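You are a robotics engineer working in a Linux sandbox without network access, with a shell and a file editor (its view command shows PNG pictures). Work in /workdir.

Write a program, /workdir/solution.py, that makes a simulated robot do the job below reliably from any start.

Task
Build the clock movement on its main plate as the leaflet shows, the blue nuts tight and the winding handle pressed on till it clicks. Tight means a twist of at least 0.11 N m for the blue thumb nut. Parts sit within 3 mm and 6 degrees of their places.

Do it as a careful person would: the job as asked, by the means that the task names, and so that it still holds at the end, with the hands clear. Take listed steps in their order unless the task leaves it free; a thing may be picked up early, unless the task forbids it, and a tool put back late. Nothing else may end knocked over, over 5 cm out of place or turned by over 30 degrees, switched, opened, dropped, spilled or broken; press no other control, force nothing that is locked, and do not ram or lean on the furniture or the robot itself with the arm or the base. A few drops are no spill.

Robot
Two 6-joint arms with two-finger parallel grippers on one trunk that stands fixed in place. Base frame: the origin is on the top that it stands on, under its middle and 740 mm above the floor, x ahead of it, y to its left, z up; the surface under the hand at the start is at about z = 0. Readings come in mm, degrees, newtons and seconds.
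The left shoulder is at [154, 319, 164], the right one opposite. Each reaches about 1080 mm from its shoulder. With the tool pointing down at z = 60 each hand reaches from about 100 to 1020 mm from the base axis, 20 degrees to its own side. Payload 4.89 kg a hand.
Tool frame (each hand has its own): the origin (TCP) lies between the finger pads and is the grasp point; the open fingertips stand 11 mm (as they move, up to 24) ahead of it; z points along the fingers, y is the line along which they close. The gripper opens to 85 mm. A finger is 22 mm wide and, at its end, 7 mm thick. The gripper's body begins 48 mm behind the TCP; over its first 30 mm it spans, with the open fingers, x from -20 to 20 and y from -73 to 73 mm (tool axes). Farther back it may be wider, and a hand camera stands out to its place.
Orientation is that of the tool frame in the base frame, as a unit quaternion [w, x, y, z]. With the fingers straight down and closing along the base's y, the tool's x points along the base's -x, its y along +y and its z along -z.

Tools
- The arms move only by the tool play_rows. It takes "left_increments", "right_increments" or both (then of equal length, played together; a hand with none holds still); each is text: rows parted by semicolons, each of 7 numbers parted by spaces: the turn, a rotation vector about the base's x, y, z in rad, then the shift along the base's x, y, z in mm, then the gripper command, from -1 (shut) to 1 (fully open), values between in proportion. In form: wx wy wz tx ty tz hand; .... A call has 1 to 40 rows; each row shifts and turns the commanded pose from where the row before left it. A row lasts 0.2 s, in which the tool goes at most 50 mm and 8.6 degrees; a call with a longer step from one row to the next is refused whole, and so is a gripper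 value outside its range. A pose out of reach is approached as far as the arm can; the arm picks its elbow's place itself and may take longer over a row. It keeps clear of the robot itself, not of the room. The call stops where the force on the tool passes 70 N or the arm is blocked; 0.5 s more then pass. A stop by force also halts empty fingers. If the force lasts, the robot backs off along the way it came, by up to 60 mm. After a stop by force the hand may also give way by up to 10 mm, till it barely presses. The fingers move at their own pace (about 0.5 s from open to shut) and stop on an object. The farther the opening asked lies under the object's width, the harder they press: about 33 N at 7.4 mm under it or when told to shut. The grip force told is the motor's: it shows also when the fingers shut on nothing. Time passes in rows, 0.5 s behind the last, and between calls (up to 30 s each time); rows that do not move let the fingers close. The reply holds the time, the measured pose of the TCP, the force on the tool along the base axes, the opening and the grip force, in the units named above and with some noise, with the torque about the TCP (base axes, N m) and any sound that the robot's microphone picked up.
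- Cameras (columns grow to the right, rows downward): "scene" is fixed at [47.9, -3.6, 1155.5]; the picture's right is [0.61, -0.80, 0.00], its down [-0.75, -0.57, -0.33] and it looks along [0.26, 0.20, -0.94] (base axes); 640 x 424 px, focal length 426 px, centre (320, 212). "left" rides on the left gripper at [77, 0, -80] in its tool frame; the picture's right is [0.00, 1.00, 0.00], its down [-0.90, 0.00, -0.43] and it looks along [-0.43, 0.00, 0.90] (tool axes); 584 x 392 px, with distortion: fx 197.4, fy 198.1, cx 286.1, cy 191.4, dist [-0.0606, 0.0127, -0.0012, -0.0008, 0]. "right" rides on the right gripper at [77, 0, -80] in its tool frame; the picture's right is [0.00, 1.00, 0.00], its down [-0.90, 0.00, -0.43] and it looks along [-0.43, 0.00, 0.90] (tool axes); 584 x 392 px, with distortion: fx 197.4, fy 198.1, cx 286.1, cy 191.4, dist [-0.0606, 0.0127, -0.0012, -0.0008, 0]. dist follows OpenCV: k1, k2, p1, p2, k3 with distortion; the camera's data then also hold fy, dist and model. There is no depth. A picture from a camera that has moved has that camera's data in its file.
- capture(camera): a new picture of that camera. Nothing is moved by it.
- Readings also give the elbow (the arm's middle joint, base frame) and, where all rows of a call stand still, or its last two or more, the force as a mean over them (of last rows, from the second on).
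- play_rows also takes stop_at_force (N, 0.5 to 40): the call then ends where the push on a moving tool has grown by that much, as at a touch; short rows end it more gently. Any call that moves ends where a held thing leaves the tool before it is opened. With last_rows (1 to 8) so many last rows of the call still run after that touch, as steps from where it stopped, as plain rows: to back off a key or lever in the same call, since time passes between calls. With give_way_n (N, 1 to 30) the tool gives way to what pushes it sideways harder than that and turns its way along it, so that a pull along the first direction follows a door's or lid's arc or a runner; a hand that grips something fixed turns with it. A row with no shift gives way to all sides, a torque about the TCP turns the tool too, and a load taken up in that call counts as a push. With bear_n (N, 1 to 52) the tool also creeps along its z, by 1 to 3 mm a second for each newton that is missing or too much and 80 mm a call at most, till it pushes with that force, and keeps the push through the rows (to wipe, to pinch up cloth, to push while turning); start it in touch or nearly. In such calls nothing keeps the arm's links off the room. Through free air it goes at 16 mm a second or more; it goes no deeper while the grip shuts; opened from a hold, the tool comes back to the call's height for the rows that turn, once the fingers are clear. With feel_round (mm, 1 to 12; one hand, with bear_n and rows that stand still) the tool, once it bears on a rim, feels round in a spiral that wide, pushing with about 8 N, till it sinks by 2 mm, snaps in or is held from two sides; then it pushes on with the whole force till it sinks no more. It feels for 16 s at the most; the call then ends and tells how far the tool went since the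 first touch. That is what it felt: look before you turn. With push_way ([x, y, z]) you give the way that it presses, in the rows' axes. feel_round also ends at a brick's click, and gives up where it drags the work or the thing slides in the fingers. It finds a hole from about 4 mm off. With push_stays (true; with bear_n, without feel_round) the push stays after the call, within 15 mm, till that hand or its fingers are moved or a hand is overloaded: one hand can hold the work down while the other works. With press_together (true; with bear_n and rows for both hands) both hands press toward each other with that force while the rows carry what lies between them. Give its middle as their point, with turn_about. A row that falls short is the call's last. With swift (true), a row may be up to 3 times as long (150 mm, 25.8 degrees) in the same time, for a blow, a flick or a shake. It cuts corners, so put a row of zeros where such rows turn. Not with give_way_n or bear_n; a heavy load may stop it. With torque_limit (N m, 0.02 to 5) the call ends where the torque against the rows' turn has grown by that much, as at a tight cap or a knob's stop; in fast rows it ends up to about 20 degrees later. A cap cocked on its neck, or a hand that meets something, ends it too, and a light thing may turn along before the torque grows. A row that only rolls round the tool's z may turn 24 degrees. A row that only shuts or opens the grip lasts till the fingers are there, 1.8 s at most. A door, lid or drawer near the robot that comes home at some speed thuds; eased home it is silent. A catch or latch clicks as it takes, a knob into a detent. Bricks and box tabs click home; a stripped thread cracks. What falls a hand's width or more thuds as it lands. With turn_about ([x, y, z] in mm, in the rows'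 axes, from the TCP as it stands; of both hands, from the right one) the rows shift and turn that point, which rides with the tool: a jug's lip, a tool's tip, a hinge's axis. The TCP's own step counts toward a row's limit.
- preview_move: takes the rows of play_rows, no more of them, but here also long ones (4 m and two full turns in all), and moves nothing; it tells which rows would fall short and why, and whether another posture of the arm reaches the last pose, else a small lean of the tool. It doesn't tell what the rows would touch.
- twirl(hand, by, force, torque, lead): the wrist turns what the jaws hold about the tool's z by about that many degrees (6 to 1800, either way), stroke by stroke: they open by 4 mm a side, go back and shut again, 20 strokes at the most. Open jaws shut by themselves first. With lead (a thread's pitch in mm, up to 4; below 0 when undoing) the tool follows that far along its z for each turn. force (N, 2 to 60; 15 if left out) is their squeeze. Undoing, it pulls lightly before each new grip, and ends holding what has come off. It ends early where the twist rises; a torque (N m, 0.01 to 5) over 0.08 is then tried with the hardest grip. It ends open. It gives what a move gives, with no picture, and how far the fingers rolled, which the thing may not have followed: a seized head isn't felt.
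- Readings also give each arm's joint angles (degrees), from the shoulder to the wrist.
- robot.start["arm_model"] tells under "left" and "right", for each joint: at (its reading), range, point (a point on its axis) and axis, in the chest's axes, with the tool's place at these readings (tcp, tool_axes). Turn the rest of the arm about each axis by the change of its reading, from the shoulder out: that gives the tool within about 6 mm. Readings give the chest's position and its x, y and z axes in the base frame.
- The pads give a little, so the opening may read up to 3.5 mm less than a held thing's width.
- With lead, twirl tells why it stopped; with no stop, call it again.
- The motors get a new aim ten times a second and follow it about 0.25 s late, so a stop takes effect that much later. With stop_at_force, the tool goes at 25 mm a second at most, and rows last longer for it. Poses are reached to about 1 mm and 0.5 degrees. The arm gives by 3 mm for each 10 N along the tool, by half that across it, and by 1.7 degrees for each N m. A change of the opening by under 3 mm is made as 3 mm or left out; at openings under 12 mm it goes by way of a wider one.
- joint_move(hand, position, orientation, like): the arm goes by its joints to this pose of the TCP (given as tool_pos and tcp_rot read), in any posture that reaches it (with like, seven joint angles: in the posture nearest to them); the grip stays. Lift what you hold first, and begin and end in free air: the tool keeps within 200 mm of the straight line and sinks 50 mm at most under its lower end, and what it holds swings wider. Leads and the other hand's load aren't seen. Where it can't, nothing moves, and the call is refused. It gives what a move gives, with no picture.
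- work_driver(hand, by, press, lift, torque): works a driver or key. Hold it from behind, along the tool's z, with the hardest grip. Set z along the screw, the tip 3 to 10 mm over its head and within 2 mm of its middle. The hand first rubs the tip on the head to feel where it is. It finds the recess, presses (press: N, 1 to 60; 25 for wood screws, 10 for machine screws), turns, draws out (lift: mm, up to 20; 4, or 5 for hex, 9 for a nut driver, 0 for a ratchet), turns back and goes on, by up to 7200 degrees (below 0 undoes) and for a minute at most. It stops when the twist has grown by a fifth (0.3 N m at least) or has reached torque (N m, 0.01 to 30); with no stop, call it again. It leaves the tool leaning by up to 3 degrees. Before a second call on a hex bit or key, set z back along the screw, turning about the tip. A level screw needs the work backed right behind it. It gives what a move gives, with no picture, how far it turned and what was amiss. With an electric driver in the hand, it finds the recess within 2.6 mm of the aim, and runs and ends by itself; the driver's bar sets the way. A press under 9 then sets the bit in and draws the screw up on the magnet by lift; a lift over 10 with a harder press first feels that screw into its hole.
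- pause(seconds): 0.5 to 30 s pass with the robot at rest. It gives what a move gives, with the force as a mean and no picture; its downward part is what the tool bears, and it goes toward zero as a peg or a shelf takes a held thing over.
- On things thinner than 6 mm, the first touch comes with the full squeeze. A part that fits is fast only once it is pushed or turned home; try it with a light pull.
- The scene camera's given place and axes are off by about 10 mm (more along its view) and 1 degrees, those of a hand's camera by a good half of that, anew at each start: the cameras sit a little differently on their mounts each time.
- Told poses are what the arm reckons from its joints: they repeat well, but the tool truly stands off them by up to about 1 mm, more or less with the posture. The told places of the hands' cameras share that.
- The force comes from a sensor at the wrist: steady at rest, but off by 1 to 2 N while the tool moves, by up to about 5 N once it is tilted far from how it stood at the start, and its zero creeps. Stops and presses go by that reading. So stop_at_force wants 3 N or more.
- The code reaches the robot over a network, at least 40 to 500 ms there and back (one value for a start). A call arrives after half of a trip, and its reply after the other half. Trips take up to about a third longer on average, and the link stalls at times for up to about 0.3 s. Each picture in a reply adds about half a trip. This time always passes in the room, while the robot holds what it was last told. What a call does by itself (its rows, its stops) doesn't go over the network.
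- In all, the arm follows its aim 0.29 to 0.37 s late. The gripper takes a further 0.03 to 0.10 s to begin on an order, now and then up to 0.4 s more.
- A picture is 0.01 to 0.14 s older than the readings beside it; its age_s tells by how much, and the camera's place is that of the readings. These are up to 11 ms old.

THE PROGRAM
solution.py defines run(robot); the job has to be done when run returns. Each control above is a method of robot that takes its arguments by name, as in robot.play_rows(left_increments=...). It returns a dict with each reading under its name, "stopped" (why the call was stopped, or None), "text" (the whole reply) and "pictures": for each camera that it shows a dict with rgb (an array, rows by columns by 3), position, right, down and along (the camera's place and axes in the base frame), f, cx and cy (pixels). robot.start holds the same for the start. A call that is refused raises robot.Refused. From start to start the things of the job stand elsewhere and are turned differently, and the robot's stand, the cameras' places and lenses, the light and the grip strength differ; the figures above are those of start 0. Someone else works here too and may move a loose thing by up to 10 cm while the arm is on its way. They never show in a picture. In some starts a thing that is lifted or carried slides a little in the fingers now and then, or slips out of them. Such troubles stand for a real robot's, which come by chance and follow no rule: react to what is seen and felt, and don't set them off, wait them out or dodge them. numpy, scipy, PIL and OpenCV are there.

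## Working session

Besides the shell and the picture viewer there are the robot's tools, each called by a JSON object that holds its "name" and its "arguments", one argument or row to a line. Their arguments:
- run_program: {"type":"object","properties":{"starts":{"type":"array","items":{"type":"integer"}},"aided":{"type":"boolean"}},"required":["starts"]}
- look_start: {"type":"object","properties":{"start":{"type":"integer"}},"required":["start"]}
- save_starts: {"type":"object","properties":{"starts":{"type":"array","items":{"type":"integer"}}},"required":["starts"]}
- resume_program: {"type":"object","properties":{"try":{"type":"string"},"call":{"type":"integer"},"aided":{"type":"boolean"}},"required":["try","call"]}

Start 0 reads:
time: 0.0
left_tool_pos: [478.7, 627.1, 333.0]
left_tcp_rot: [0.0, 0.0, 1.0, 0.0]
left_ft_force: [0.0, 0.0, 0.0]
left_torque: [0.0, 0.0, 0.0]
left_grip_width: 85.1
left_gripper_force: 0.1
left_joint angles: [-43.0, -6.0, 0.0, 97.7, 91.7, 90.0, -43.0]
left_elbow: [31.9, 385.1, 586.9]
right_tool_pos: [471.8, 49.7, 290.2]
right_tcp_rot: [0.0, 0.0, 1.0, 0.0]
right_ft_force: [0.0, 0.0, 0.0]
right_torque: [0.0, 0.0, 0.0]
right_grip_width: 85.1
right_gripper_force: 0.1
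right_joint angles: [36.4, 16.4, 0.0, 79.4, 95.9, 90.0, 36.4]
right_elbow: [151.9, -343.2, 572.1]
chest position: [0.1, 0.1, 164.1]
chest axes: [[1.0, 0.0, 0.0], [0.0, 1.0, 0.0], [0.0, 0.0, 1.0]]
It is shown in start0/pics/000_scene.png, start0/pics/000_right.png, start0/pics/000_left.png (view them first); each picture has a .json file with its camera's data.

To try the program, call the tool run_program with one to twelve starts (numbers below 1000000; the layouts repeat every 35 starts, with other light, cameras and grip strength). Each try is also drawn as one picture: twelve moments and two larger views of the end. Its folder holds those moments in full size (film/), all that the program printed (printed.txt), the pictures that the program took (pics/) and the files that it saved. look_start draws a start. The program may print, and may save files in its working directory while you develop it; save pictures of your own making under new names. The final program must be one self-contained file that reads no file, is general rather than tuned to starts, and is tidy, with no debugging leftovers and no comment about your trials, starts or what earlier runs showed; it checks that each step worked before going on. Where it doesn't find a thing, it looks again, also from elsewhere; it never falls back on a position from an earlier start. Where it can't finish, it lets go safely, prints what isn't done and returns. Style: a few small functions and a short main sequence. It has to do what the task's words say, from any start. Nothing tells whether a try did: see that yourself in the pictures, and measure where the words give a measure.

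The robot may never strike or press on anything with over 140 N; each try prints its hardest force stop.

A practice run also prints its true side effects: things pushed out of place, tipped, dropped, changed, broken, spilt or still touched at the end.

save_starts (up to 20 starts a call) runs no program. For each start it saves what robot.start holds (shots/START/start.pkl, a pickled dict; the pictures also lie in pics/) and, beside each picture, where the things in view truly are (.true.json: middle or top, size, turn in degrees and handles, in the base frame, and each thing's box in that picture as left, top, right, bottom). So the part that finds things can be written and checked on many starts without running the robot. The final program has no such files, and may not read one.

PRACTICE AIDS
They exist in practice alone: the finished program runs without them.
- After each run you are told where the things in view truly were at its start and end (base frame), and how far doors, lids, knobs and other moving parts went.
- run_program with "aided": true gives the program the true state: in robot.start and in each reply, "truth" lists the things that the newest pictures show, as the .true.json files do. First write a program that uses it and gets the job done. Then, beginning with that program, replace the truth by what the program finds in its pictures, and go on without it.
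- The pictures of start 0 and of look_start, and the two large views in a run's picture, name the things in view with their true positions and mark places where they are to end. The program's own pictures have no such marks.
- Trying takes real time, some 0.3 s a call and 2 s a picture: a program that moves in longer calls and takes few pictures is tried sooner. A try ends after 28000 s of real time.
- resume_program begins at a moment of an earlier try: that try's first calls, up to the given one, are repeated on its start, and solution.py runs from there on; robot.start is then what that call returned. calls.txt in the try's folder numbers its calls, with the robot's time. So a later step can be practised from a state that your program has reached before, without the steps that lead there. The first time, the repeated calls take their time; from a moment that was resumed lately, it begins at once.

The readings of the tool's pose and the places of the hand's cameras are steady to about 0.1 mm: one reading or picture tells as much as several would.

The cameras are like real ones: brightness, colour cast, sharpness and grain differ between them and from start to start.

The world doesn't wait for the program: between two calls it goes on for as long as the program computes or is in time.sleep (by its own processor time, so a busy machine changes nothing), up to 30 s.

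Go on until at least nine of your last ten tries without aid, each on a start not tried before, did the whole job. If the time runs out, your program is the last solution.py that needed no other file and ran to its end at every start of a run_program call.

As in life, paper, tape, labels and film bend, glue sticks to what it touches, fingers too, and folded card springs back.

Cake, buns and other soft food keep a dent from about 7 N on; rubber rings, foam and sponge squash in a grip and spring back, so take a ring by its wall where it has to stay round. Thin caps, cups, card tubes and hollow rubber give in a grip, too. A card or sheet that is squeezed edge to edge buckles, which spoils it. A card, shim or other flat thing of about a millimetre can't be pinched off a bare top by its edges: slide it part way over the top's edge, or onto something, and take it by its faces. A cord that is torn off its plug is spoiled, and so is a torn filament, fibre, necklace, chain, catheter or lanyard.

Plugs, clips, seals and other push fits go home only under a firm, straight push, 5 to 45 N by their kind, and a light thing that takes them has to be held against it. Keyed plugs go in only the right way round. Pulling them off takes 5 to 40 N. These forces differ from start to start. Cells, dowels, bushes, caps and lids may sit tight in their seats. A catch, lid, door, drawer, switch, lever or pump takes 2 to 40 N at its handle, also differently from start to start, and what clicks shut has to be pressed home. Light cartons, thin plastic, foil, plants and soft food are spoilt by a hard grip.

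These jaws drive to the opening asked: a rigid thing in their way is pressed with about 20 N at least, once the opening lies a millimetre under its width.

```bash
cd /workdir; ls -laR . | head -50; cat start0/pics/*.json; nproc; free -g; python3 -c "import cv2, scipy, numpy; print(cv2.__version__, scipy.__version__, numpy.__version__)"
```

```text
.:
total 16
drwxr-xr-x  4 agent agent 4096 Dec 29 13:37 .
drwxr-xr-x 22 root  root  4096 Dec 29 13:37 ..
drwxr-xr-x  2 agent agent 4096 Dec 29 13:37 pics
drwxr-xr-x  3 agent agent 4096 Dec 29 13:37 start0

./pics:
total 8
drwxr-xr-x 2 agent agent 4096 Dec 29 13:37 .
drwxr-xr-x 4 agent agent 4096 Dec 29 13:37 ..

./start0:
total 12
drwxr-xr-x 3 agent agent 4096 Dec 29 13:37 .
drwxr-xr-x 4 agent agent 4096 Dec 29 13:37 ..
drwxr-xr-x 2 agent agent 4096 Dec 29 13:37 pics

./start0/pics:
total 1136
drwxr-xr-x 2 agent agent   4096 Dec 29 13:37 .
drwxr-xr-x 3 agent agent   4096 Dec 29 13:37 ..
-rw-r--r-- 1 agent agent    272 Jan  1  1970 000_left.json
-rw-r--r-- 1 agent agent 347042 Jan  1  1970 000_left.png
-rw-r--r-- 1 agent agent    270 Jan  1  1970 000_right.json
-rw-r--r-- 1 agent agent 355082 Jan  1  1970 000_right.png
-rw-r--r-- 1 agent agent    190 Jan  1  1970 000_scene.json
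-rw-r--r-- 1 agent agent 436469 Jan  1  1970 000_scene.png
{"position": [402.1, 627.5, 412.5], "right": [0.0009, 1.0, 0.0008], "down": [0.9026, -0.0011, 0.4305], "along": [0.4305, 0.0003, -0.9026], "f": 197.4, "cx": 286.1, "cy": 191.4, "fy": 198.1, "dist": [-0.0606, 0.0127, -0.0012, -0.0008, 0], "model": "radial", "age_s": 0.045}{"position": [394.3, 49.2, 369.5], "right": [0.0011, 1.0, 0.001], "down": [0.9024, -0.0014, 0.4309], "along": [0.4309, 0.0005, -0.9024], "f": 197.4, "cx": 286.1, "cy": 191.4, "fy": 198.1, "dist": [-0.0606, 0.0127, -0.0012, -0.0008, 0], "model": "radial", "age_s": 0.034}{"position": [47.9, -3.6, 1155.5], "right": [0.6053, -0.796, 0.0], "down": [-0.751, -0.571, -0.3316], "along": [0.264, 0.2007, -0.9434], "f": 425.6, "cx": 320.0, "cy": 212.0, "age_s": 0.046}2
               total        used        free      shared  buff/cache   available
Mem:               3           0           3           0           0           3
Swap:              0           0           0
4.12.0 1.16.1 2.3.5
```

View /workdir/start0/pics/000_scene.png

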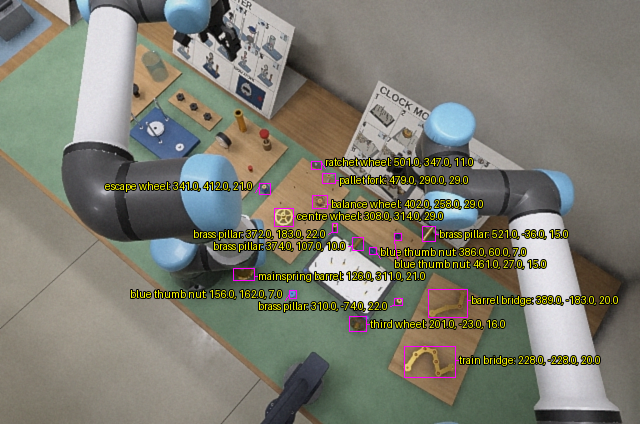

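View /workdir/start0/pics/000_right.png

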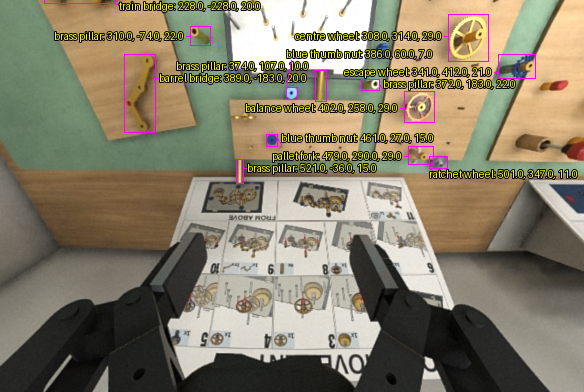

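View /workdir/start0/pics/000_left.png

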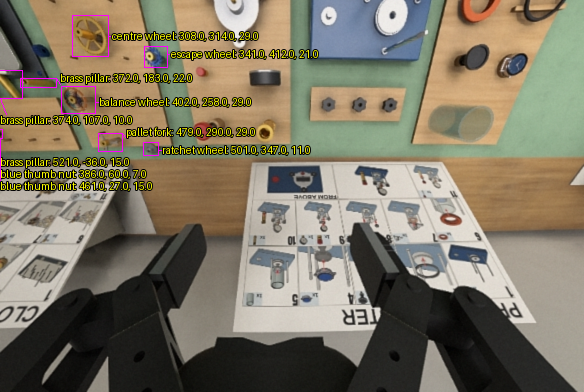

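{"name": "save_starts", "arguments": {
  "starts": [0,1,2,3,4,5,6,7,8,9,10,11,12,13,14,15,16,17,18,19]
}}

```text
shots/0: start.pkl, pics/000_scene.true.json, pics/000_right.true.json, pics/000_left.true.json
shots/1: start.pkl, pics/000_scene.true.json, pics/000_right.true.json, pics/000_left.true.json
shots/2: start.pkl, pics/000_scene.true.json, pics/000_right.true.json, pics/000_left.true.json
shots/3: start.pkl, pics/000_scene.true.json, pics/000_right.true.json, pics/000_left.true.json
shots/4: start.pkl, pics/000_scene.true.json, pics/000_right.true.json, pics/000_left.true.json
shots/5: start.pkl, pics/000_scene.true.json, pics/000_right.true.json, pics/000_left.true.json
shots/6: start.pkl, pics/000_scene.true.json, pics/000_right.true.json, pics/000_left.true.json
shots/7: start.pkl, pics/000_scene.true.json, pics/000_right.true.json, pics/000_left.true.json
shots/8: start.pkl, pics/000_scene.true.json, pics/000_right.true.json, pics/000_left.true.json
shots/9: start.pkl, pics/000_scene.true.json, pics/000_right.true.json, pics/000_left.true.json
shots/10: start.pkl, pics/000_scene.true.json, pics/000_right.true.json, pics/000_left.true.json
shots/11: start.pkl, pics/000_scene.true.json, pics/000_right.true.json, pics/000_left.true.json
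shots/12: start.pkl, pics/000_scene.true.json, pics/000_right.true.json, pics/000_left.true.json
shots/13: start.pkl, pics/000_scene.true.json, pics/000_right.true.json, pics/000_left.true.json
shots/14: start.pkl, pics/000_scene.true.json, pics/000_right.true.json, pics/000_left.true.json
shots/15: start.pkl, pics/000_scene.true.json, pics/000_right.true.json, pics/000_left.true.json
shots/16: start.pkl, pics/000_scene.true.json, pics/000_right.true.json, pics/000_left.true.json
shots/17: start.pkl, pics/000_scene.true.json, pics/000_right.true.json, pics/000_left.true.json
shots/18: start.pkl, pics/000_scene.true.json, pics/000_right.true.json, pics/000_left.true.json
shots/19: start.pkl, pics/000_scene.true.json, pics/000_right.true.json, pics/000_left.true.json
```

{"name": "look_start", "arguments": {
  "start": 1
}}

```text
time: 0.0
left_tool_pos: [572.4, 350.6, 287.0]
left_tcp_rot: [0.001, -0.001, 1.0, -0.002]
left_ft_force: [0.0, 0.0, 0.0]
left_torque: [0.0, 0.0, 0.0]
left_grip_width: 85.3
left_gripper_force: 0.1
left_joint angles: [-7.4, 1.6, 0.0, 97.2, 98.8, 89.8, -7.3]
left_elbow: [72.9, 414.9, 589.2]
right_tool_pos: [549.6, -113.9, 288.9]
right_tcp_rot: [0.0, 0.0, 1.0, 0.0]
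right_ft_force: [0.0, 0.0, 0.0]
right_torque: [0.0, 0.0, 0.0]
right_grip_width: 85.3
right_gripper_force: 0.0
right_joint angles: [18.6, 9.9, 0.0, 87.7, 97.6, 90.0, 18.6]
right_elbow: [126.9, -389.9, 583.0]
chest position: [0.1, -0.1, 164.0]
chest axes: [[1.0, 0.0004, 0.0], [-0.0004, 1.0, 0.0], [0.0, 0.0, 1.0]]
pictures: runs/002_start1/pics/000_scene.png, runs/002_start1/pics/000_right.png, runs/002_start1/pics/000_left.png
```

```bash
cd /workdir; ls -R shots/0 runs; cat shots/0/pics/000_scene.true.json; echo; python3 -c "
import pickle
d=pickle.load(open('shots/0/start.pkl','rb'))
for k,v in d.items():
    if k!='pictures': print(k, v)
for k,v in d['pictures'].items(): print(k,{a:(b if a!='rgb' else b.shape) for a,b in v.items()})
"
```

```text
runs:
002_start1

runs/002_start1:
pics

runs/002_start1/pics:
000_left.json
000_left.png
000_right.json
000_right.png
000_scene.json
000_scene.png

shots/0:
pics
start.pkl

shots/0/pics:
000_left.json
000_left.png
000_left.true.json
000_right.json
000_right.png
000_right.true.json
000_scene.json
000_scene.png
000_scene.true.json
{"time_s": 0.0, "things": [{"name": "mainspring barrel", "centre": [126.0, 311.0, 21.0], "size": [57.0, 56.0, 42.0], "yaw": -10.0, "tilt": 0, "foot_top_z": [0.0, 42.0], "box": [233, 268, 254, 280]}, {"name": "centre wheel", "centre": [308.0, 314.0, 29.0], "size": [51.0, 49.0, 42.0], "yaw": -37.0, "tilt": 0, "foot_top_z": [8.0, 50.0], "box": [274, 208, 293, 226]}, {"name": "third wheel", "centre": [201.0, -23.0, 16.0], "size": [44.0, 43.0, 42.0], "yaw": 137.0, "tilt": 55, "foot_top_z": [-21.0, 53.0], "box": [349, 316, 366, 331]}, {"name": "escape wheel", "centre": [341.0, 412.0, 21.0], "size": [28.0, 28.0, 42.0], "yaw": 172.0, "tilt": 0, "foot_top_z": [0.0, 42.0], "box": [259, 183, 270, 194]}, {"name":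 "pallet fork", "centre": [479.0, 290.0, 29.0], "size": [32.0, 32.0, 42.0], "yaw": -92.0, "tilt": 0, "foot_top_z": [8.0, 50.0], "box": [322, 173, 335, 183]}, {"name": "balance wheel", "centre": [402.0, 258.0, 29.0], "size": [40.0, 39.0, 42.0], "yaw": -90.0, "tilt": 0, "foot_top_z": [8.0, 50.0], "box": [312, 195, 327, 208]}, {"name": "ratchet wheel", "centre": [501.0, 347.0, 11.0], "size": [30.0, 28.0, 11.0], "yaw": -103.0, "tilt": 25, "foot_top_z": [-1.0, 24.0], "box": [311, 161, 321, 169]}, {"name": "barrel bridge", "centre": [389.0, -183.0, 20.0], "size": [73.0, 110.0, 4.0], "yaw": -82.0, "tilt": 0, "foot_top_z": [18.0, 22.0], "box": [428, 289, 467, 317]}, {"name": "train bridge", "centre": [228.0, -228.0, 20.0], "size": [116.0, 85.0, 4.0], "yaw": -82.0, "tilt": 0, "foot_top_z": [18.0, 22.0], "box": [404, 346, 455, 377]}, {"name": "brass pillar", "centre": [310.0, -74.0, 22.0], "size": [12.0, 12.0, 44.0], "yaw": 165.0, "tilt": 0, "foot_top_z": [0.0, 44.0], "box": [394, 298, 402, 305]}, {"name": "brass pillar", "centre": [521.0, -36.0, 15.0], "size": [12.0, 12.0, 44.0], "yaw": -40.0, "tilt": 66, "foot_top_z": [-2.0, 31.0], "box": [422, 226, 435, 241]}, {"name": "brass pillar", "centre": [372.0, 183.0, 22.0], "size": [12.0, 12.0, 44.0], "yaw": 127.0, "tilt": 0, "foot_top_z": [0.0, 44.0], "box": [332, 223, 337, 232]}, {"name": "brass pillar", "centre": [374.0, 107.0, 10.0], "size": [12.0, 12.0, 44.0], "yaw": 65.0, "tilt": 79, "foot_top_z": [-2.0, 22.0], "box": [352, 237, 363, 250]}, {"name": "blue thumb nut", "centre": [386.0, 60.0, 7.0], "size": [18.0, 17.0, 13.0], "yaw": 46.0, "tilt": 0, "foot_top_z": [0.0, 13.0], "box": [369, 247, 376, 254]}, {"name": "blue thumb nut", "centre": [461.0, 27.0, 15.0], "size": [18.0, 17.0, 13.0], "yaw": -76.0, "tilt": 0, "foot_top_z": [8.0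, 21.0], "box": [394, 233, 401, 240]}, {"name": "blue thumb nut", "centre": [156.0, 162.0, 7.0], "size": [18.0, 17.0, 13.0], "yaw": 178.0, "tilt": 0, "foot_top_z": [0.0, 13.0], "box": [289, 290, 296, 298]}]}
stopped None
text time: 0.0
left_tool_pos: [478.7, 627.1, 333.0]
left_tcp_rot: [0.0, 0.0, 1.0, 0.0]
left_ft_force: [0.0, 0.0, 0.0]
left_torque: [0.0, 0.0, 0.0]
left_grip_width: 85.1
left_gripper_force: 0.1
left_joint angles: [-43.0, -6.0, 0.0, 97.7, 91.7, 90.0, -43.0]
left_elbow: [31.9, 385.1, 586.9]
right_tool_pos: [471.8, 49.7, 290.2]
right_tcp_rot: [0.0, 0.0, 1.0, 0.0]
right_ft_force: [0.0, 0.0, 0.0]
right_torque: [0.0, 0.0, 0.0]
right_grip_width: 85.1
right_gripper_force: 0.1
right_joint angles: [36.4, 16.4, 0.0, 79.4, 95.9, 90.0, 36.4]
right_elbow: [151.9, -343.2, 572.1]
chest position: [0.1, 0.1, 164.1]
chest axes: [[1.0, 0.0, 0.0], [0.0, 1.0, 0.0], [0.0, 0.0, 1.0]]
time 0.0
left_tool_pos [478.7, 627.1, 333.0]
left_tcp_rot [0.0, 0.0, 1.0, 0.0]
left_ft_force [0.0, 0.0, 0.0]
left_torque [0.0, 0.0, 0.0]
left_grip_width 85.1
left_gripper_force 0.1
left_joint angles [-43.0, -6.0, 0.0, 97.7, 91.7, 90.0, -43.0]
left_elbow [31.9, 385.1, 586.9]
right_tool_pos [471.8, 49.7, 290.2]
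right_tcp_rot [0.0, 0.0, 1.0, 0.0]
right_ft_force [0.0, 0.0, 0.0]
right_torque [0.0, 0.0, 0.0]
right_grip_width 85.1
right_gripper_force 0.1
right_joint angles [36.4, 16.4, 0.0, 79.4, 95.9, 90.0, 36.4]
right_elbow [151.9, -343.2, 572.1]
chest position [0.1, 0.1, 164.1]
chest axes [[1.0, 0.0, 0.0], [0.0, 1.0, 0.0], [0.0, 0.0, 1.0]]
arm_model {'left': {'at': [-42.99, -5.97, 0.0, 97.68, 91.74, 90.01, -42.98], 'range': [[-170.0, 170.0], [-95.0, 112.0], [0.0, 0.0], [2.0, 164.0], [-66.0, 273.0], [-170.0, 170.0], [-175.0, 175.0]], 'point': [[60.0, 420.0, 0.0], [154.1, 319.1, 0.0], [154.1, 319.1, 0.0], [32.4, 384.7, 422.7], [319.0, 651.9, 411.0], [405.6, 559.0, 411.0], [478.8, 627.3, 311.1]], 'axis': [[0.0, 0.0, -1.0], [-0.6819, 0.7314, 0.0], [0.0, 0.0, 0.0], [-0.6819, 0.7314, 0.0], [0.6819, -0.7314, 0.0], [0.7314, 0.6819, 0.0004], [-0.0003, -0.0004, 1.0]], 'slides': [False, False, False, False, False, False, False], 'tcp': [478.8, 627.3, 169.0], 'tool_axes': [[-1.0, -0.0003, -0.0003], [-0.0003, 1.0, 0.0004], [0.0003, 0.0004, -1.0]]}, 'right': {'at': [36.37, 16.39, 0.0, 79.42, 95.87, 90.01, 36.35], 'range': [[-170.0, 170.0], [-95.0, 112.0], [0.0, 0.0], [2.0, 164.0], [-66.0, 273.0], [-170.0, 170.0], [-175.0, 175.0]], 'point': [[60.0, -420.0, 0.0], [-21.8, -308.9, 0.0], [-21.8, -308.9, 0.0], [152.4, -343.3, 407.8], [466.4, -112.0, 368.1], [391.1, -9.7, 368.1], [471.7, 49.6, 268.2]], 'axis': [[0.0, 0.0, 1.0], [-0.593, 0.8052, 0.0], [0.0, 0.0, 0.0], [-0.593, 0.8052, 0.0], [0.593, -0.8052, 0.0], [-0.8052, -0.593, -0.001], [0.0009, 0.0005, -1.0]], 'slides': [False, False, False, False, False, False, False], 'tcp': [471.9, 49.7, 126.1], 'tool_axes': [[-1.0, -0.0002, -0.0009], [-0.0002, 1.0, 0.0005], [0.0009, 0.0005, -1.0]]}}
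scene {'position': array([  47.9,   -3.6, 1155.5]), 'right': array([ 0.6053, -0.796 ,  0.    ]), 'down': array([-0.751 , -0.571 , -0.3316]), 'along': array([ 0.264 ,  0.2007, -0.9434]), 'f': 425.6, 'cx': 320.0, 'cy': 212.0, 'age_s': 0.046, 'rgb': (424, 640, 3)}
right {'position': array([394.3,  49.2, 369.5]), 'right': array([0.0011, 1.    , 0.001 ]), 'down': array([ 0.9024, -0.0014,  0.4309]), 'along': array([ 4.309e-01,  5.000e-04, -9.024e-01]), 'f': 197.4, 'cx': 286.1, 'cy': 191.4, 'fy': 198.1, 'dist': array([-0.0606,  0.0127, -0.0012, -0.0008,  0.    ]), 'model': 'radial', 'age_s': 0.034, 'rgb': (392, 584, 3)}
left {'position': array([402.1, 627.5, 412.5]), 'right': array([9.e-04, 1.e+00, 8.e-04]), 'down': array([ 0.9026, -0.0011,  0.4305]), 'along': array([ 4.305e-01,  3.000e-04, -9.026e-01]), 'f': 197.4, 'cx': 286.1, 'cy': 191.4, 'fy': 198.1, 'dist': array([-0.0606,  0.0127, -0.0012, -0.0008,  0.    ]), 'model': 'radial', 'age_s': 0.045, 'rgb': (392, 584, 3)}
```

View /workdir/runs/002_start1/pics/000_scene.png

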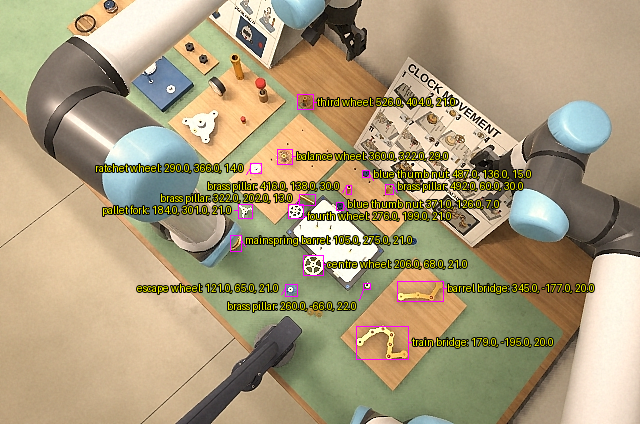

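{"name": "save_starts", "arguments": {
  "starts": [20,21,22,23,24,25,26,27,28,29,30,31,32,33,34,35,36]
}}

```text
shots/20: start.pkl, pics/000_scene.true.json, pics/000_right.true.json, pics/000_left.true.json
shots/21: start.pkl, pics/000_scene.true.json, pics/000_right.true.json, pics/000_left.true.json
shots/22: start.pkl, pics/000_scene.true.json, pics/000_right.true.json, pics/000_left.true.json
shots/23: start.pkl, pics/000_scene.true.json, pics/000_right.true.json, pics/000_left.true.json
shots/24: start.pkl, pics/000_scene.true.json, pics/000_right.true.json, pics/000_left.true.json
shots/25: start.pkl, pics/000_scene.true.json, pics/000_right.true.json, pics/000_left.true.json
shots/26: start.pkl, pics/000_scene.true.json, pics/000_right.true.json, pics/000_left.true.json
shots/27: start.pkl, pics/000_scene.true.json, pics/000_right.true.json, pics/000_left.true.json
shots/28: start.pkl, pics/000_scene.true.json, pics/000_right.true.json, pics/000_left.true.json
shots/29: start.pkl, pics/000_scene.true.json, pics/000_right.true.json, pics/000_left.true.json
shots/30: start.pkl, pics/000_scene.true.json, pics/000_right.true.json, pics/000_left.true.json
shots/31: start.pkl, pics/000_scene.true.json, pics/000_right.true.json, pics/000_left.true.json
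shots/32: start.pkl, pics/000_scene.true.json, pics/000_right.true.json, pics/000_left.true.json
shots/33: start.pkl, pics/000_scene.true.json, pics/000_right.true.json, pics/000_left.true.json
shots/34: start.pkl, pics/000_scene.true.json, pics/000_right.true.json, pics/000_left.true.json
shots/35: start.pkl, pics/000_scene.true.json, pics/000_right.true.json, pics/000_left.true.json
shots/36: start.pkl, pics/000_scene.true.json, pics/000_right.true.json, pics/000_left.true.json
```

```bash
cd /workdir; cat > /workdir/tab.py <<'E'
import json,sys,pickle
def truth(s):
    out={}
    for c in ['scene','right','left']:
        for t in json.load(open(f'shots/{s}/pics/000_{c}.true.json'))['things']:
            out[(t['name'],tuple(t['centre']))]=t
    return sorted(out.values(),key=lambda t:t['name'])
if __name__=='__main__':
  for s in map(int,sys.argv[1:]):
    d=pickle.load(open(f'shots/{s}/start.pkl','rb'))
    print('==',s,d['left_tool_pos'],d['right_tool_pos'],d['chest position'],d['pictures']['scene']['position'])
    for t in truth(s):
        print('  ',t['name'],[int(v) for v in t['centre']],[int(v) for v in t['size']],t['yaw'],t['tilt'],{k:v for k,v in t.items() if k not in('name','centre','size','yaw','tilt','box','foot_top_z')} or '')
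E
python3 tab.py 0 1 2 3 4 5 6 7
```

```text
== 0 [478.7, 627.1, 333.0] [471.8, 49.7, 290.2] [0.1, 0.1, 164.1] [  47.9   -3.6 1155.5]
   balance wheel [402, 258, 29] [40, 39, 42] -90.0 0 
   barrel bridge [389, -183, 20] [73, 110, 4] -82.0 0 
   blue thumb nut [386, 60, 7] [18, 17, 13] 46.0 0 
   blue thumb nut [461, 27, 15] [18, 17, 13] -76.0 0 
   blue thumb nut [156, 162, 7] [18, 17, 13] 178.0 0 
   brass pillar [310, -74, 22] [12, 12, 44] 165.0 0 
   brass pillar [521, -36, 15] [12, 12, 44] -40.0 66 
   brass pillar [372, 183, 22] [12, 12, 44] 127.0 0 
   brass pillar [374, 107, 10] [12, 12, 44] 65.0 79 
   centre wheel [308, 314, 29] [51, 49, 42] -37.0 0 
   escape wheel [341, 412, 21] [28, 28, 42] 172.0 0 
   mainspring barrel [126, 311, 21] [57, 56, 42] -10.0 0 
   pallet fork [479, 290, 29] [32, 32, 42] -92.0 0 
   ratchet wheel [501, 347, 11] [30, 28, 11] -103.0 25 
   third wheel [201, -23, 16] [44, 43, 42] 137.0 55 
   train bridge [228, -228, 20] [116, 85, 4] -82.0 0 
== 1 [572.4, 350.6, 287.0] [549.6, -113.9, 288.9] [0.1, -0.1, 164.0] [  98.6  -15.8 1093.7]
   balance wheel [360, 322, 29] [40, 39, 42] 142.0 0 
   barrel bridge [345, -177, 20] [73, 110, 4] -91.0 0 
   blue thumb nut [371, 126, 7] [18, 17, 13] -157.0 10 
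   blue thumb nut [487, 136, 15] [18, 17, 13] -71.0 0 
   brass pillar [416, 138, 30] [12, 12, 44] 144.0 0 
   brass pillar [322, 202, 13] [12, 12, 44] -173.0 87 
   brass pillar [260, -66, 22] [12, 12, 44] -26.0 0 
   brass pillar [492, 60, 30] [12, 12, 44] -143.0 0 
   centre wheel [206, 68, 21] [51, 49, 42] 149.0 0 
   escape wheel [121, 65, 21] [28, 28, 42] 32.0 0 
   fourth wheel [276, 199, 21] [38, 37, 42] -116.0 0 
   mainspring barrel [105, 275, 21] [57, 56, 42] 31.0 0 
   pallet fork [184, 301, 21] [32, 32, 42] -89.0 0 
   ratchet wheel [290, 366, 14] [30, 28, 11] -142.0 0 
   third wheel [526, 404, 21] [44, 43, 42] -26.0 0 
   train bridge [179, -195, 20] [116, 85, 4] -91.0 0 
== 2 [426.4, 584.4, 311.1] [560.6, -24.5, 341.9] [0.1, 0.0, 164.0] [-116.9  -25.9 1356.1]
   balance wheel [315, 273, 29] [40, 39, 42] -151.0 0 
   barrel bridge [422, -167, 20] [73, 110, 4] -86.0 0 
   blue thumb nut [385, 186, 9] [18, 17, 13] -102.0 90 
   blue thumb nut [403, 57, 15] [18, 17, 13] -85.0 0 
   brass pillar [458, 168, 30] [12, 12, 44] 48.0 0 
   brass pillar [449, 36, 30] [12, 12, 44] 32.0 0 
   brass pillar [318, 191, 22] [12, 12, 44] -136.0 0 
   brass pillar [281, -34, 28] [12, 12, 44] -69.0 0 
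   centre wheel [261, 192, 21] [51, 49, 42] 104.0 0 
   escape wheel [529, 433, 21] [28, 28, 42] -179.0 0 
   fourth wheel [452, 251, 29] [38, 37, 42] -171.0 0 
   mainspring barrel [411, 404, 27] [57, 56, 42] -13.0 14 
   pallet fork [206, 67, 21] [32, 32, 42] -58.0 0 
   ratchet wheel [484, 335, 14] [30, 28, 11] 175.0 0 
   third wheel [170, 215, 21] [44, 43, 42] 6.0 0 
   train bridge [258, -200, 20] [116, 85, 4] -86.0 0 
== 3 [582.9, 290.7, 307.4] [605.9, -250.5, 299.4] [-0.1, 0.2, 164.0] [-100.3  -48.4 1053. ]
   balance wheel [446, 187, 29] [40, 39, 42] 74.0 0 
   barrel bridge [394, -268, 20] [73, 110, 4] -80.0 0 
   blue thumb nut [154, -30, 7] [18, 17, 13] 178.0 0 
   blue thumb nut [133, 24, 7] [18, 17, 13] 107.0 0 
   brass pillar [441, -144, 30] [12, 12, 44] 101.0 0 
   brass pillar [522, 308, 22] [12, 12, 44] 17.0 0 
   brass pillar [509, -83, 22] [12, 12, 44] 149.0 0 
   brass pillar [362, -115, 28] [12, 12, 44] -45.0 0 
   centre wheel [198, -8, 18] [51, 49, 42] 117.0 46 
   escape wheel [274, 193, 29] [28, 28, 42] -51.0 0 
   fourth wheel [323, 294, 29] [38, 37, 42] -25.0 0 
   mainspring barrel [122, 207, 21] [57, 56, 42] -98.0 0 
   pallet fork [463, 127, 29] [32, 32, 42] -70.0 0 
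   ratchet wheel [524, 234, 6] [30, 28, 11] -151.0 0 
   third wheel [363, 192, 29] [44, 43, 42] -169.0 0 
   train bridge [234, -317, 20] [116, 85, 4] -80.0 0 
== 4 [467.7, -82.5, 373.9] [501.5, -606.1, 292.0] [0.0, -0.0, 164.1] [ 106.7  -23.2 1033.8]
   balance wheel [529, -79, 21] [40, 39, 42] 114.0 0 
   barrel bridge [306, -577, 20] [73, 110, 4] -79.0 0 
   blue thumb nut [389, -245, 15] [18, 17, 13] 147.0 0 
   blue thumb nut [435, -379, 15] [18, 17, 13] -167.0 0 
   brass pillar [360, 26, 22] [12, 12, 44] -88.0 0 
   brass pillar [223, -330, 28] [12, 12, 44] -160.0 0 
   brass pillar [448, -276, 30] [12, 12, 44] -71.0 0 
   brass pillar [514, -227, 22] [12, 12, 44] 4.0 0 
   centre wheel [115, -55, 21] [51, 49, 42] -9.0 0 
   clock movement leaflet [633, -352, 133] [420, 193, 265] -90.0 0 
   escape wheel [331, -179, 29] [28, 28, 42] 84.0 0 
   fourth wheel [203, -245, 14] [38, 37, 42] -156.0 64 
   mainspring barrel [77, -172, 21] [57, 56, 42] -166.0 0 
   ratchet wheel [446, -6, 14] [30, 28, 11] -36.0 0 
   third wheel [336, -109, 29] [44, 43, 42] 113.0 0 
   winding handle [386, -421, 11] [38, 11, 35] -31.0 101 
== 5 [593.6, 173.3, 328.5] [613.7, -424.8, 322.8] [-0.0, 0.0, 164.2] [   6.2  126.3 1068.9]
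   balance wheel [397, 182, 29] [40, 39, 42] 117.0 0 
   barrel bridge [370, -382, 20] [73, 110, 4] -96.0 0 
   blue thumb nut [469, -279, 7] [18, 17, 13] -92.0 0 
   blue thumb nut [482, -201, 15] [18, 17, 13] -40.0 0 
   brass pillar [403, -154, 30] [12, 12, 44] -178.0 0 
   brass pillar [371, -251, 22] [12, 12, 44] 105.0 0 
   brass pillar [138, -155, 22] [12, 12, 44] 59.0 0 
   brass pillar [518, 2, 6] [12, 12, 44] 153.0 90 
   centre wheel [175, -116, 18] [51, 49, 42] 5.0 46 
   escape wheel [526, 216, 21] [28, 28, 42] 17.0 0 
   fourth wheel [63, 194, 21] [38, 37, 42] -179.0 0 
   mainspring barrel [299, 166, 29] [57, 56, 42] -174.0 0 
   pallet fork [232, 57, 29] [32, 32, 42] -4.0 0 
   ratchet wheel [280, 41, 14] [30, 28, 11] -174.0 0 
   third wheel [521, 140, 21] [44, 43, 42] -22.0 0 
   train bridge [203, -387, 20] [116, 85, 4] -96.0 0 
== 6 [613.7, 268.8, 332.3] [508.7, -236.6, 357.0] [-0.1, -0.1, 164.2] [ -28.9 -138.7 1037.9]
   balance wheel [135, 85, 21] [40, 39, 42] -70.0 0 
   barrel bridge [371, -261, 20] [73, 110, 4] -85.0 0 
   blue thumb nut [485, -80, 15] [18, 17, 13] -18.0 0 
   blue thumb nut [420, -61, 15] [18, 17, 13] 147.0 0 
   brass pillar [465, 109, 13] [12, 12, 44] -41.0 70 
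   brass pillar [296, 79, 28] [12, 12, 44] 13.0 0 
   brass pillar [174, -124, 22] [12, 12, 44] -139.0 0 
   brass pillar [382, -2, 22] [12, 12, 44] 110.0 0 
   centre wheel [292, 144, 29] [51, 49, 42] 59.0 0 
   escape wheel [460, 182, 29] [28, 28, 42] 18.0 0 
   fourth wheel [435, 308, 21] [38, 37, 42] -177.0 0 
   mainspring barrel [260, 247, 29] [57, 56, 42] -90.0 0 
   pallet fork [513, 286, 21] [32, 32, 42] 101.0 0 
   ratchet wheel [179, 320, 6] [30, 28, 11] -1.0 0 
   third wheel [199, 22, 16] [44, 43, 42] -128.0 55 
   train bridge [208, -296, 20] [116, 85, 4] -85.0 0 
== 7 [514.8, 392.6, 327.5] [559.6, -44.5, 351.6] [-0.2, -0.1, 164.0] [  95.9   53.2 1048. ]
   balance wheel [162, 190, 21] [40, 39, 42] -124.0 0 
   barrel bridge [337, -199, 20] [73, 110, 4] -93.0 0 
   blue thumb nut [209, 103, 9] [18, 17, 13] 83.0 90 
   blue thumb nut [492, 2, 15] [18, 17, 13] -179.0 0 
   brass pillar [283, -96, 22] [12, 12, 44] -180.0 0 
   brass pillar [441, 47, 30] [12, 12, 44] -136.0 0 
   brass pillar [359, 43, 28] [12, 12, 44] -142.0 0 
   brass pillar [271, -40, 28] [12, 12, 44] 35.0 0 
   centre wheel [258, 258, 29] [51, 49, 42] -90.0 0 
   escape wheel [306, 190, 21] [28, 28, 42] -135.0 0 
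   fourth wheel [396, 345, 29] [38, 37, 42] -82.0 0 
   mainspring barrel [195, 333, 26] [57, 56, 42] 162.0 10 
   pallet fork [465, 389, 29] [32, 32, 42] 117.0 0 
   ratchet wheel [281, 408, 10] [30, 28, 11] -140.0 18 
   third wheel [310, 352, 29] [44, 43, 42] -2.0 0 
   train bridge [170, -212, 20] [116, 85, 4] -93.0 0 
```

```bash
cd /workdir; mkdir -p v; cat > up.py <<'E'
import sys,cv2
f=sys.argv[1]; s=float(sys.argv[2]) if len(sys.argv)>2 else 2
im=cv2.imread(f)
if len(sys.argv)>3:
    l,t,r,b=map(int,sys.argv[3:7]); im=im[t:b,l:r]
cv2.imwrite('v/a.png',cv2.resize(im,None,fx=s,fy=s,interpolation=cv2.INTER_CUBIC))
E
python3 - <<'E'
import cv2,numpy as np
ims=[cv2.imread(f'shots/{s}/pics/000_scene.png') for s in range(2,11)]
ims=[cv2.resize(i,(640,424)) for i in ims]
cv2.imwrite('v/b.png',np.vstack([np.hstack(ims[i:i+3]) for i in (0,3,6)]))
E
python3 up.py shots/0/pics/000_right.png 3; pip list 2>/dev/null
```

```text
(no output)
```

View /workdir/v/a.png

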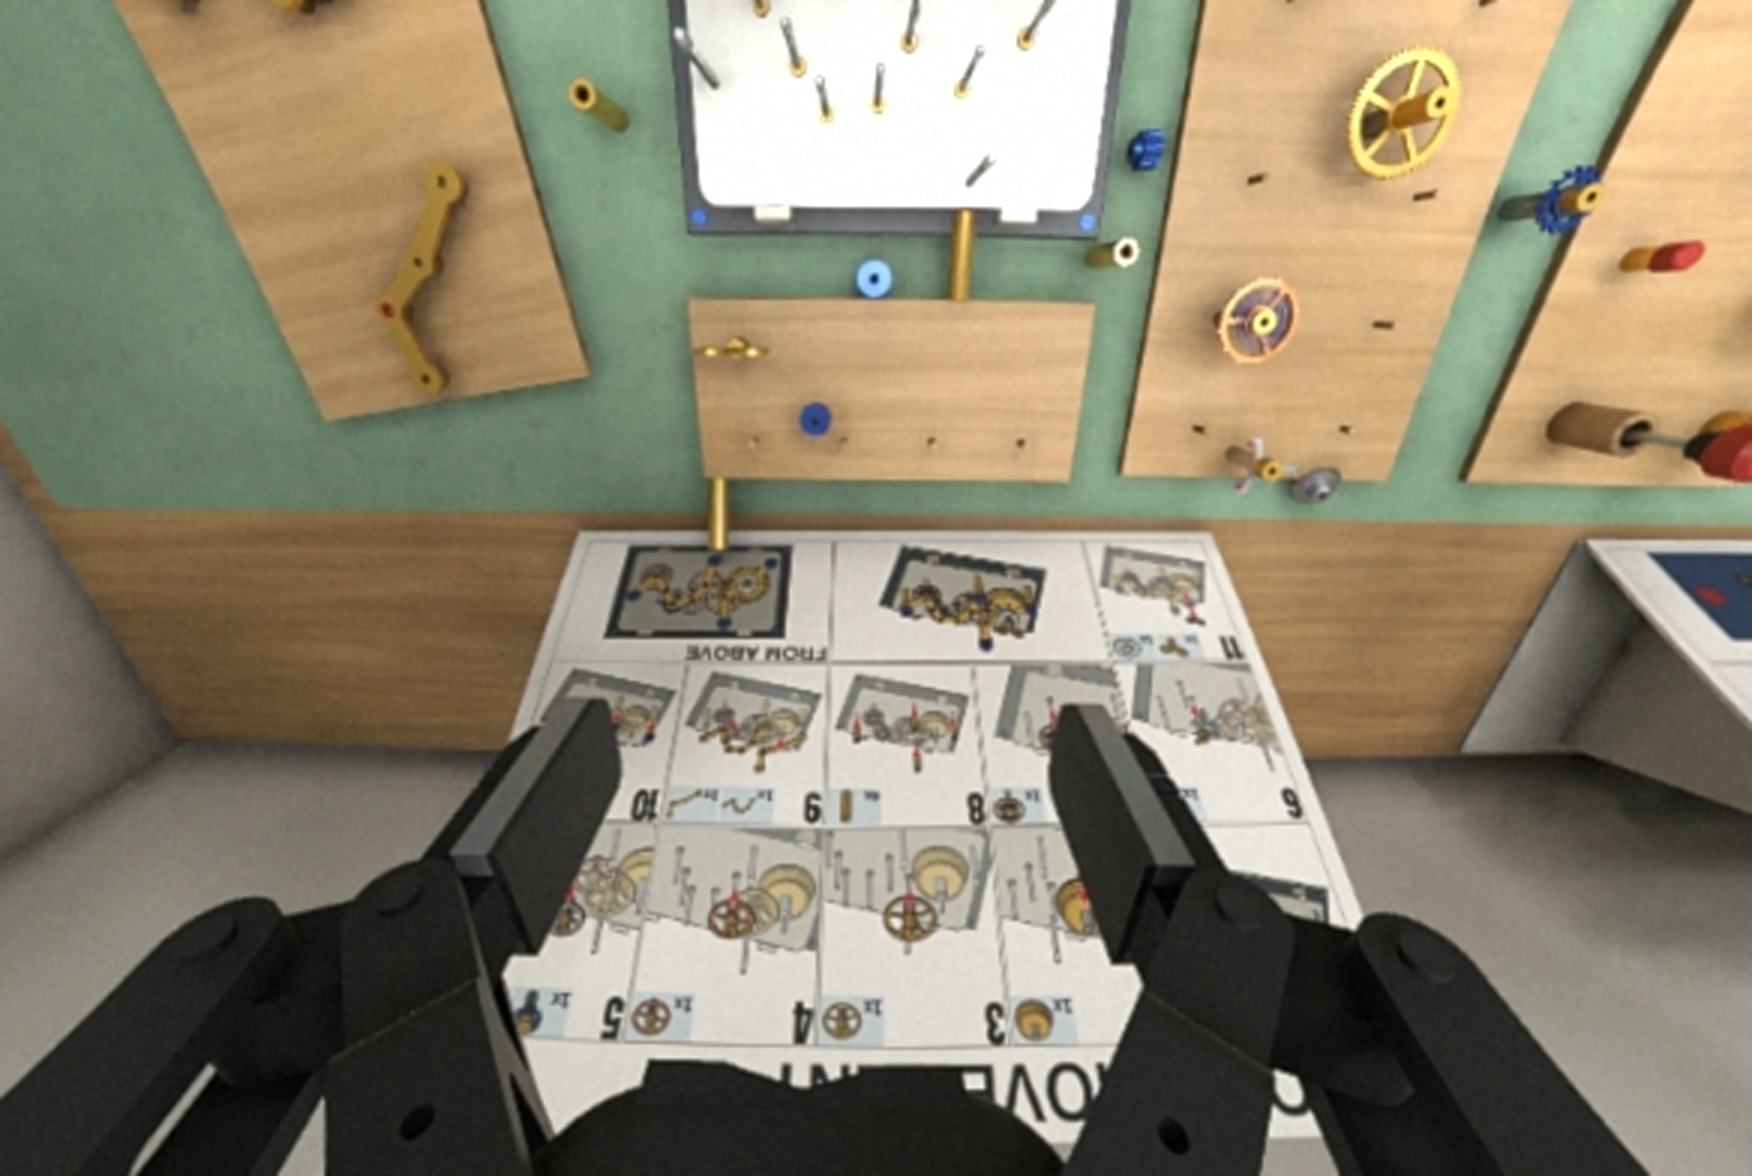

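View /workdir/v/b.png

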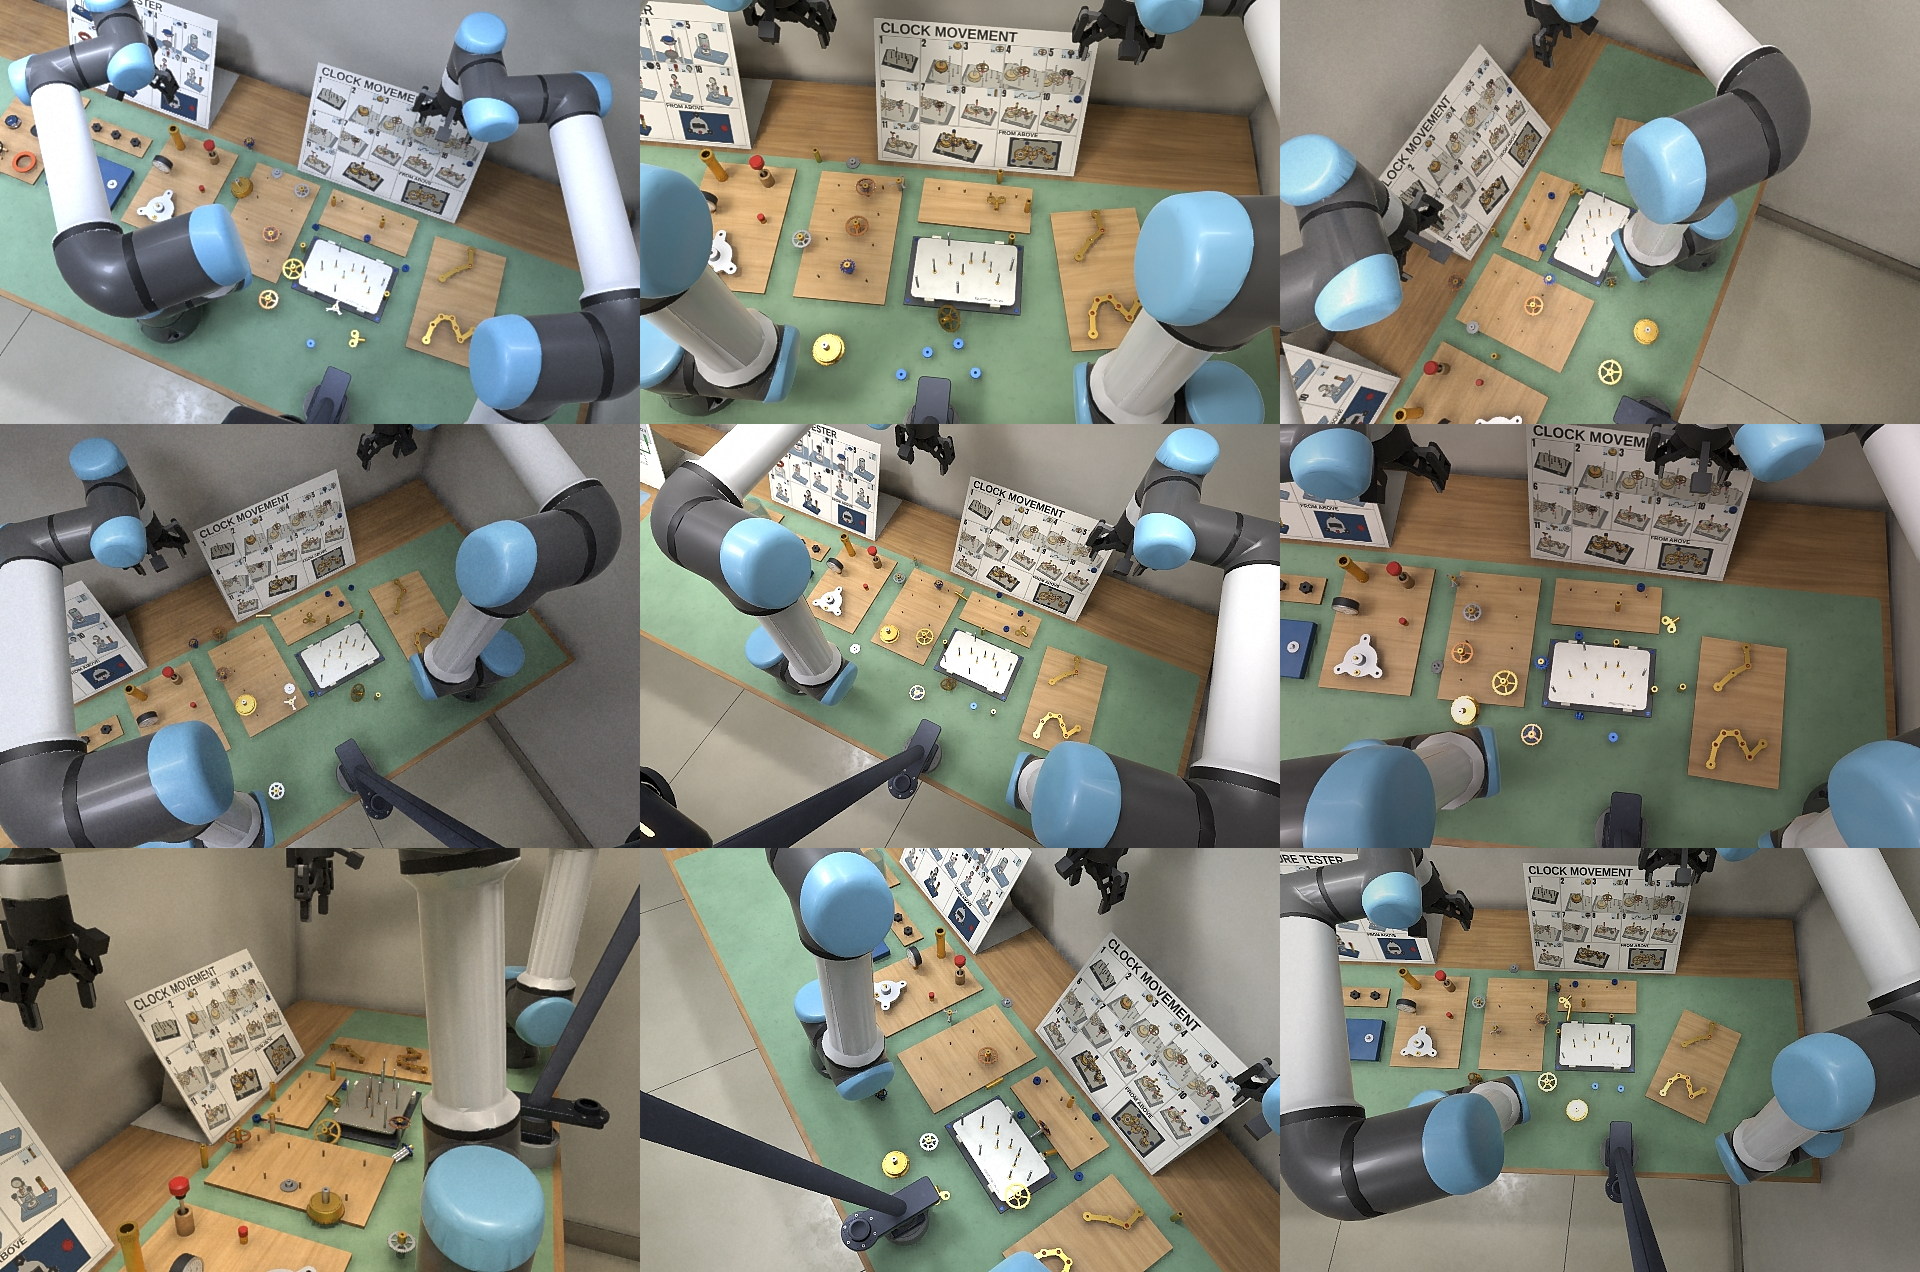

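```bash
cd /workdir; cat > geo.py <<'E'
import numpy as np, cv2, json
from scipy.spatial.transform import Rotation as Rot
def loadcam(png):
    c=json.load(open(png[:-4]+'.json'))
    c={k:(np.array(v,float) if isinstance(v,list) else v) for k,v in c.items()}
    c['rgb']=cv2.imread(png)[:,:,::-1].copy()
    return c
def K(c): return np.array([[c['f'],0,c['cx']],[0,c.get('fy',c['f']),c['cy']],[0,0,1.]])
def D(c): return np.array(c.get('dist',np.zeros(5)),float)
def RC(c):
    R=np.array([c['right'],c['down'],c['along']],float)
    u,_,v=np.linalg.svd(R); return u@v
def proj(c,P):
    P=np.asarray(P,float); sh=P.shape[:-1]
    q=(P.reshape(-1,3)-c['position'])@RC(c).T
    x=q[:,0]/q[:,2]; y=q[:,1]/q[:,2]; k1,k2,p1,p2,k3=D(c); r2=x*x+y*y
    g=1+r2*(k1+r2*(k2+r2*k3))
    xd=x*g+2*p1*x*y+p2*(r2+2*x*x); yd=y*g+p1*(r2+2*y*y)+2*p2*x*y
    return np.stack([c['f']*xd+c['cx'],c.get('fy',c['f'])*yd+c['cy']],-1).reshape(*sh,2)
def ray(c,uv):
    uv=np.asarray(uv,float).reshape(-1,1,2)
    n=cv2.undistortPointsIter(uv,K(c),D(c),None,None,(3,50,1e-9)).reshape(-1,2)
    d=np.c_[n,np.ones(len(n))]@RC(c)
    return d/np.linalg.norm(d,axis=1,keepdims=True)
def onz(c,uv,z):
    d=ray(c,uv); return c['position']+d*((z-c['position'][2])/d[:,2])[:,None]
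def tri(cs,uvs):
    A=np.zeros((3,3));b=np.zeros(3)
    for c,uv in zip(cs,uvs):
        d=ray(c,uv)[0];M=np.eye(3)-np.outer(d,d);A+=M;b+=M@c['position']
    return np.linalg.solve(A,b)
E
python3 - <<'E'
from geo import *
c=loadcam('shots/0/pics/000_right.png')
print(onz(c,[[193,177],[404,178]],0))
print(onz(c,[[229,78],[366,79]],6))
E
cat > dev.py <<'E'
import numpy as np, pickle
from scipy.spatial.transform import Rotation as Rot
def quat2R(q): return Rot.from_quat([q[1],q[2],q[3],q[0]]).as_matrix()
def R2quat(R):
    q=Rot.from_matrix(R).as_quat(); return [q[3],q[0],q[1],q[2]]
def rz(a): return Rot.from_euler('z',a,degrees=True).as_matrix()
def ry(a): return Rot.from_euler('y',a,degrees=True).as_matrix()
def rx(a): return Rot.from_euler('x',a,degrees=True).as_matrix()
DOWN=np.diag([-1.,1,-1])
CAM=np.array([77.,0,-80])
class Bot:
    def __init__(s,robot):
        s.r=robot; s.last=robot.start
        s.g={h:robot.start[h+'_grip_width']/42.5-1 for h in('left','right')}
        s.g={h:min(1,v) for h,v in s.g.items()}
    def pose(s,h): return np.array(s.last[h+'_tool_pos']),quat2R(s.last[h+'_tcp_rot'])
    def rows(s,h,rows,**k):
        t='; '.join(' '.join('%.5f'%v for v in r) for r in rows)
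        s.last=s.r.play_rows(**{h+'_increments':t},**k); s.g[h]=rows[-1][6]
        if s.last['stopped']: print('STOP',s.last['stopped'])
        return s.last
    def go(s,h,p=None,R=None,w=None,step=45,ang=8,hold=1,**k):
        p0,R0=s.pose(h)
        p=p0 if p is None else np.array(p,float); R=R0 if R is None else R
        rv=Rot.from_matrix(R@R0.T).as_rotvec()
        n=int(max(1,np.ceil(np.linalg.norm(p-p0)/step),np.ceil(np.degrees(np.linalg.norm(rv))/ang)))
        g=s.g[h] if w is None else w/42.5-1
        rows=[[*(rv/n),*((p-p0)/n),g]]*n+[[0]*6+[g]]*hold
        for i in range(0,len(rows),40):
            r=s.rows(h,rows[i:i+40],**k)
            if r['stopped']: break
        return r
    def snap(s,h):
        r=s.r.capture(camera=h); return r['pictures'][h]
E
cat > solution.py <<'E'
import sys; sys.path.insert(0,'/workdir')
from dev import *
def run(robot):
    b=Bot(robot)
    r=b.go('right',[400,50,290]); print(r['text']); print(r.keys(), r['pictures'].keys())
    r=robot.capture(camera='right'); print(r['text']); print(r.keys())
    r=b.go('right',[400,50,290],rz(90)@DOWN); print(r['text'])
    r=b.go('right',[400,50,290],rz(0)@DOWN); print(r['text'])
    r=robot.preview_move(right_increments='0 0 0 -300 -100 -200 1; 0 0 0 0 300 0 1'); print(r['text'])
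E
```

```text
[[ 538.31274636 -139.34745038    0.        ]
 [ 540.91709514  291.80200049    0.        ]]
[[363.75784277 -43.37624523   6.        ]
 [364.56906242 180.88968219   6.        ]]
```

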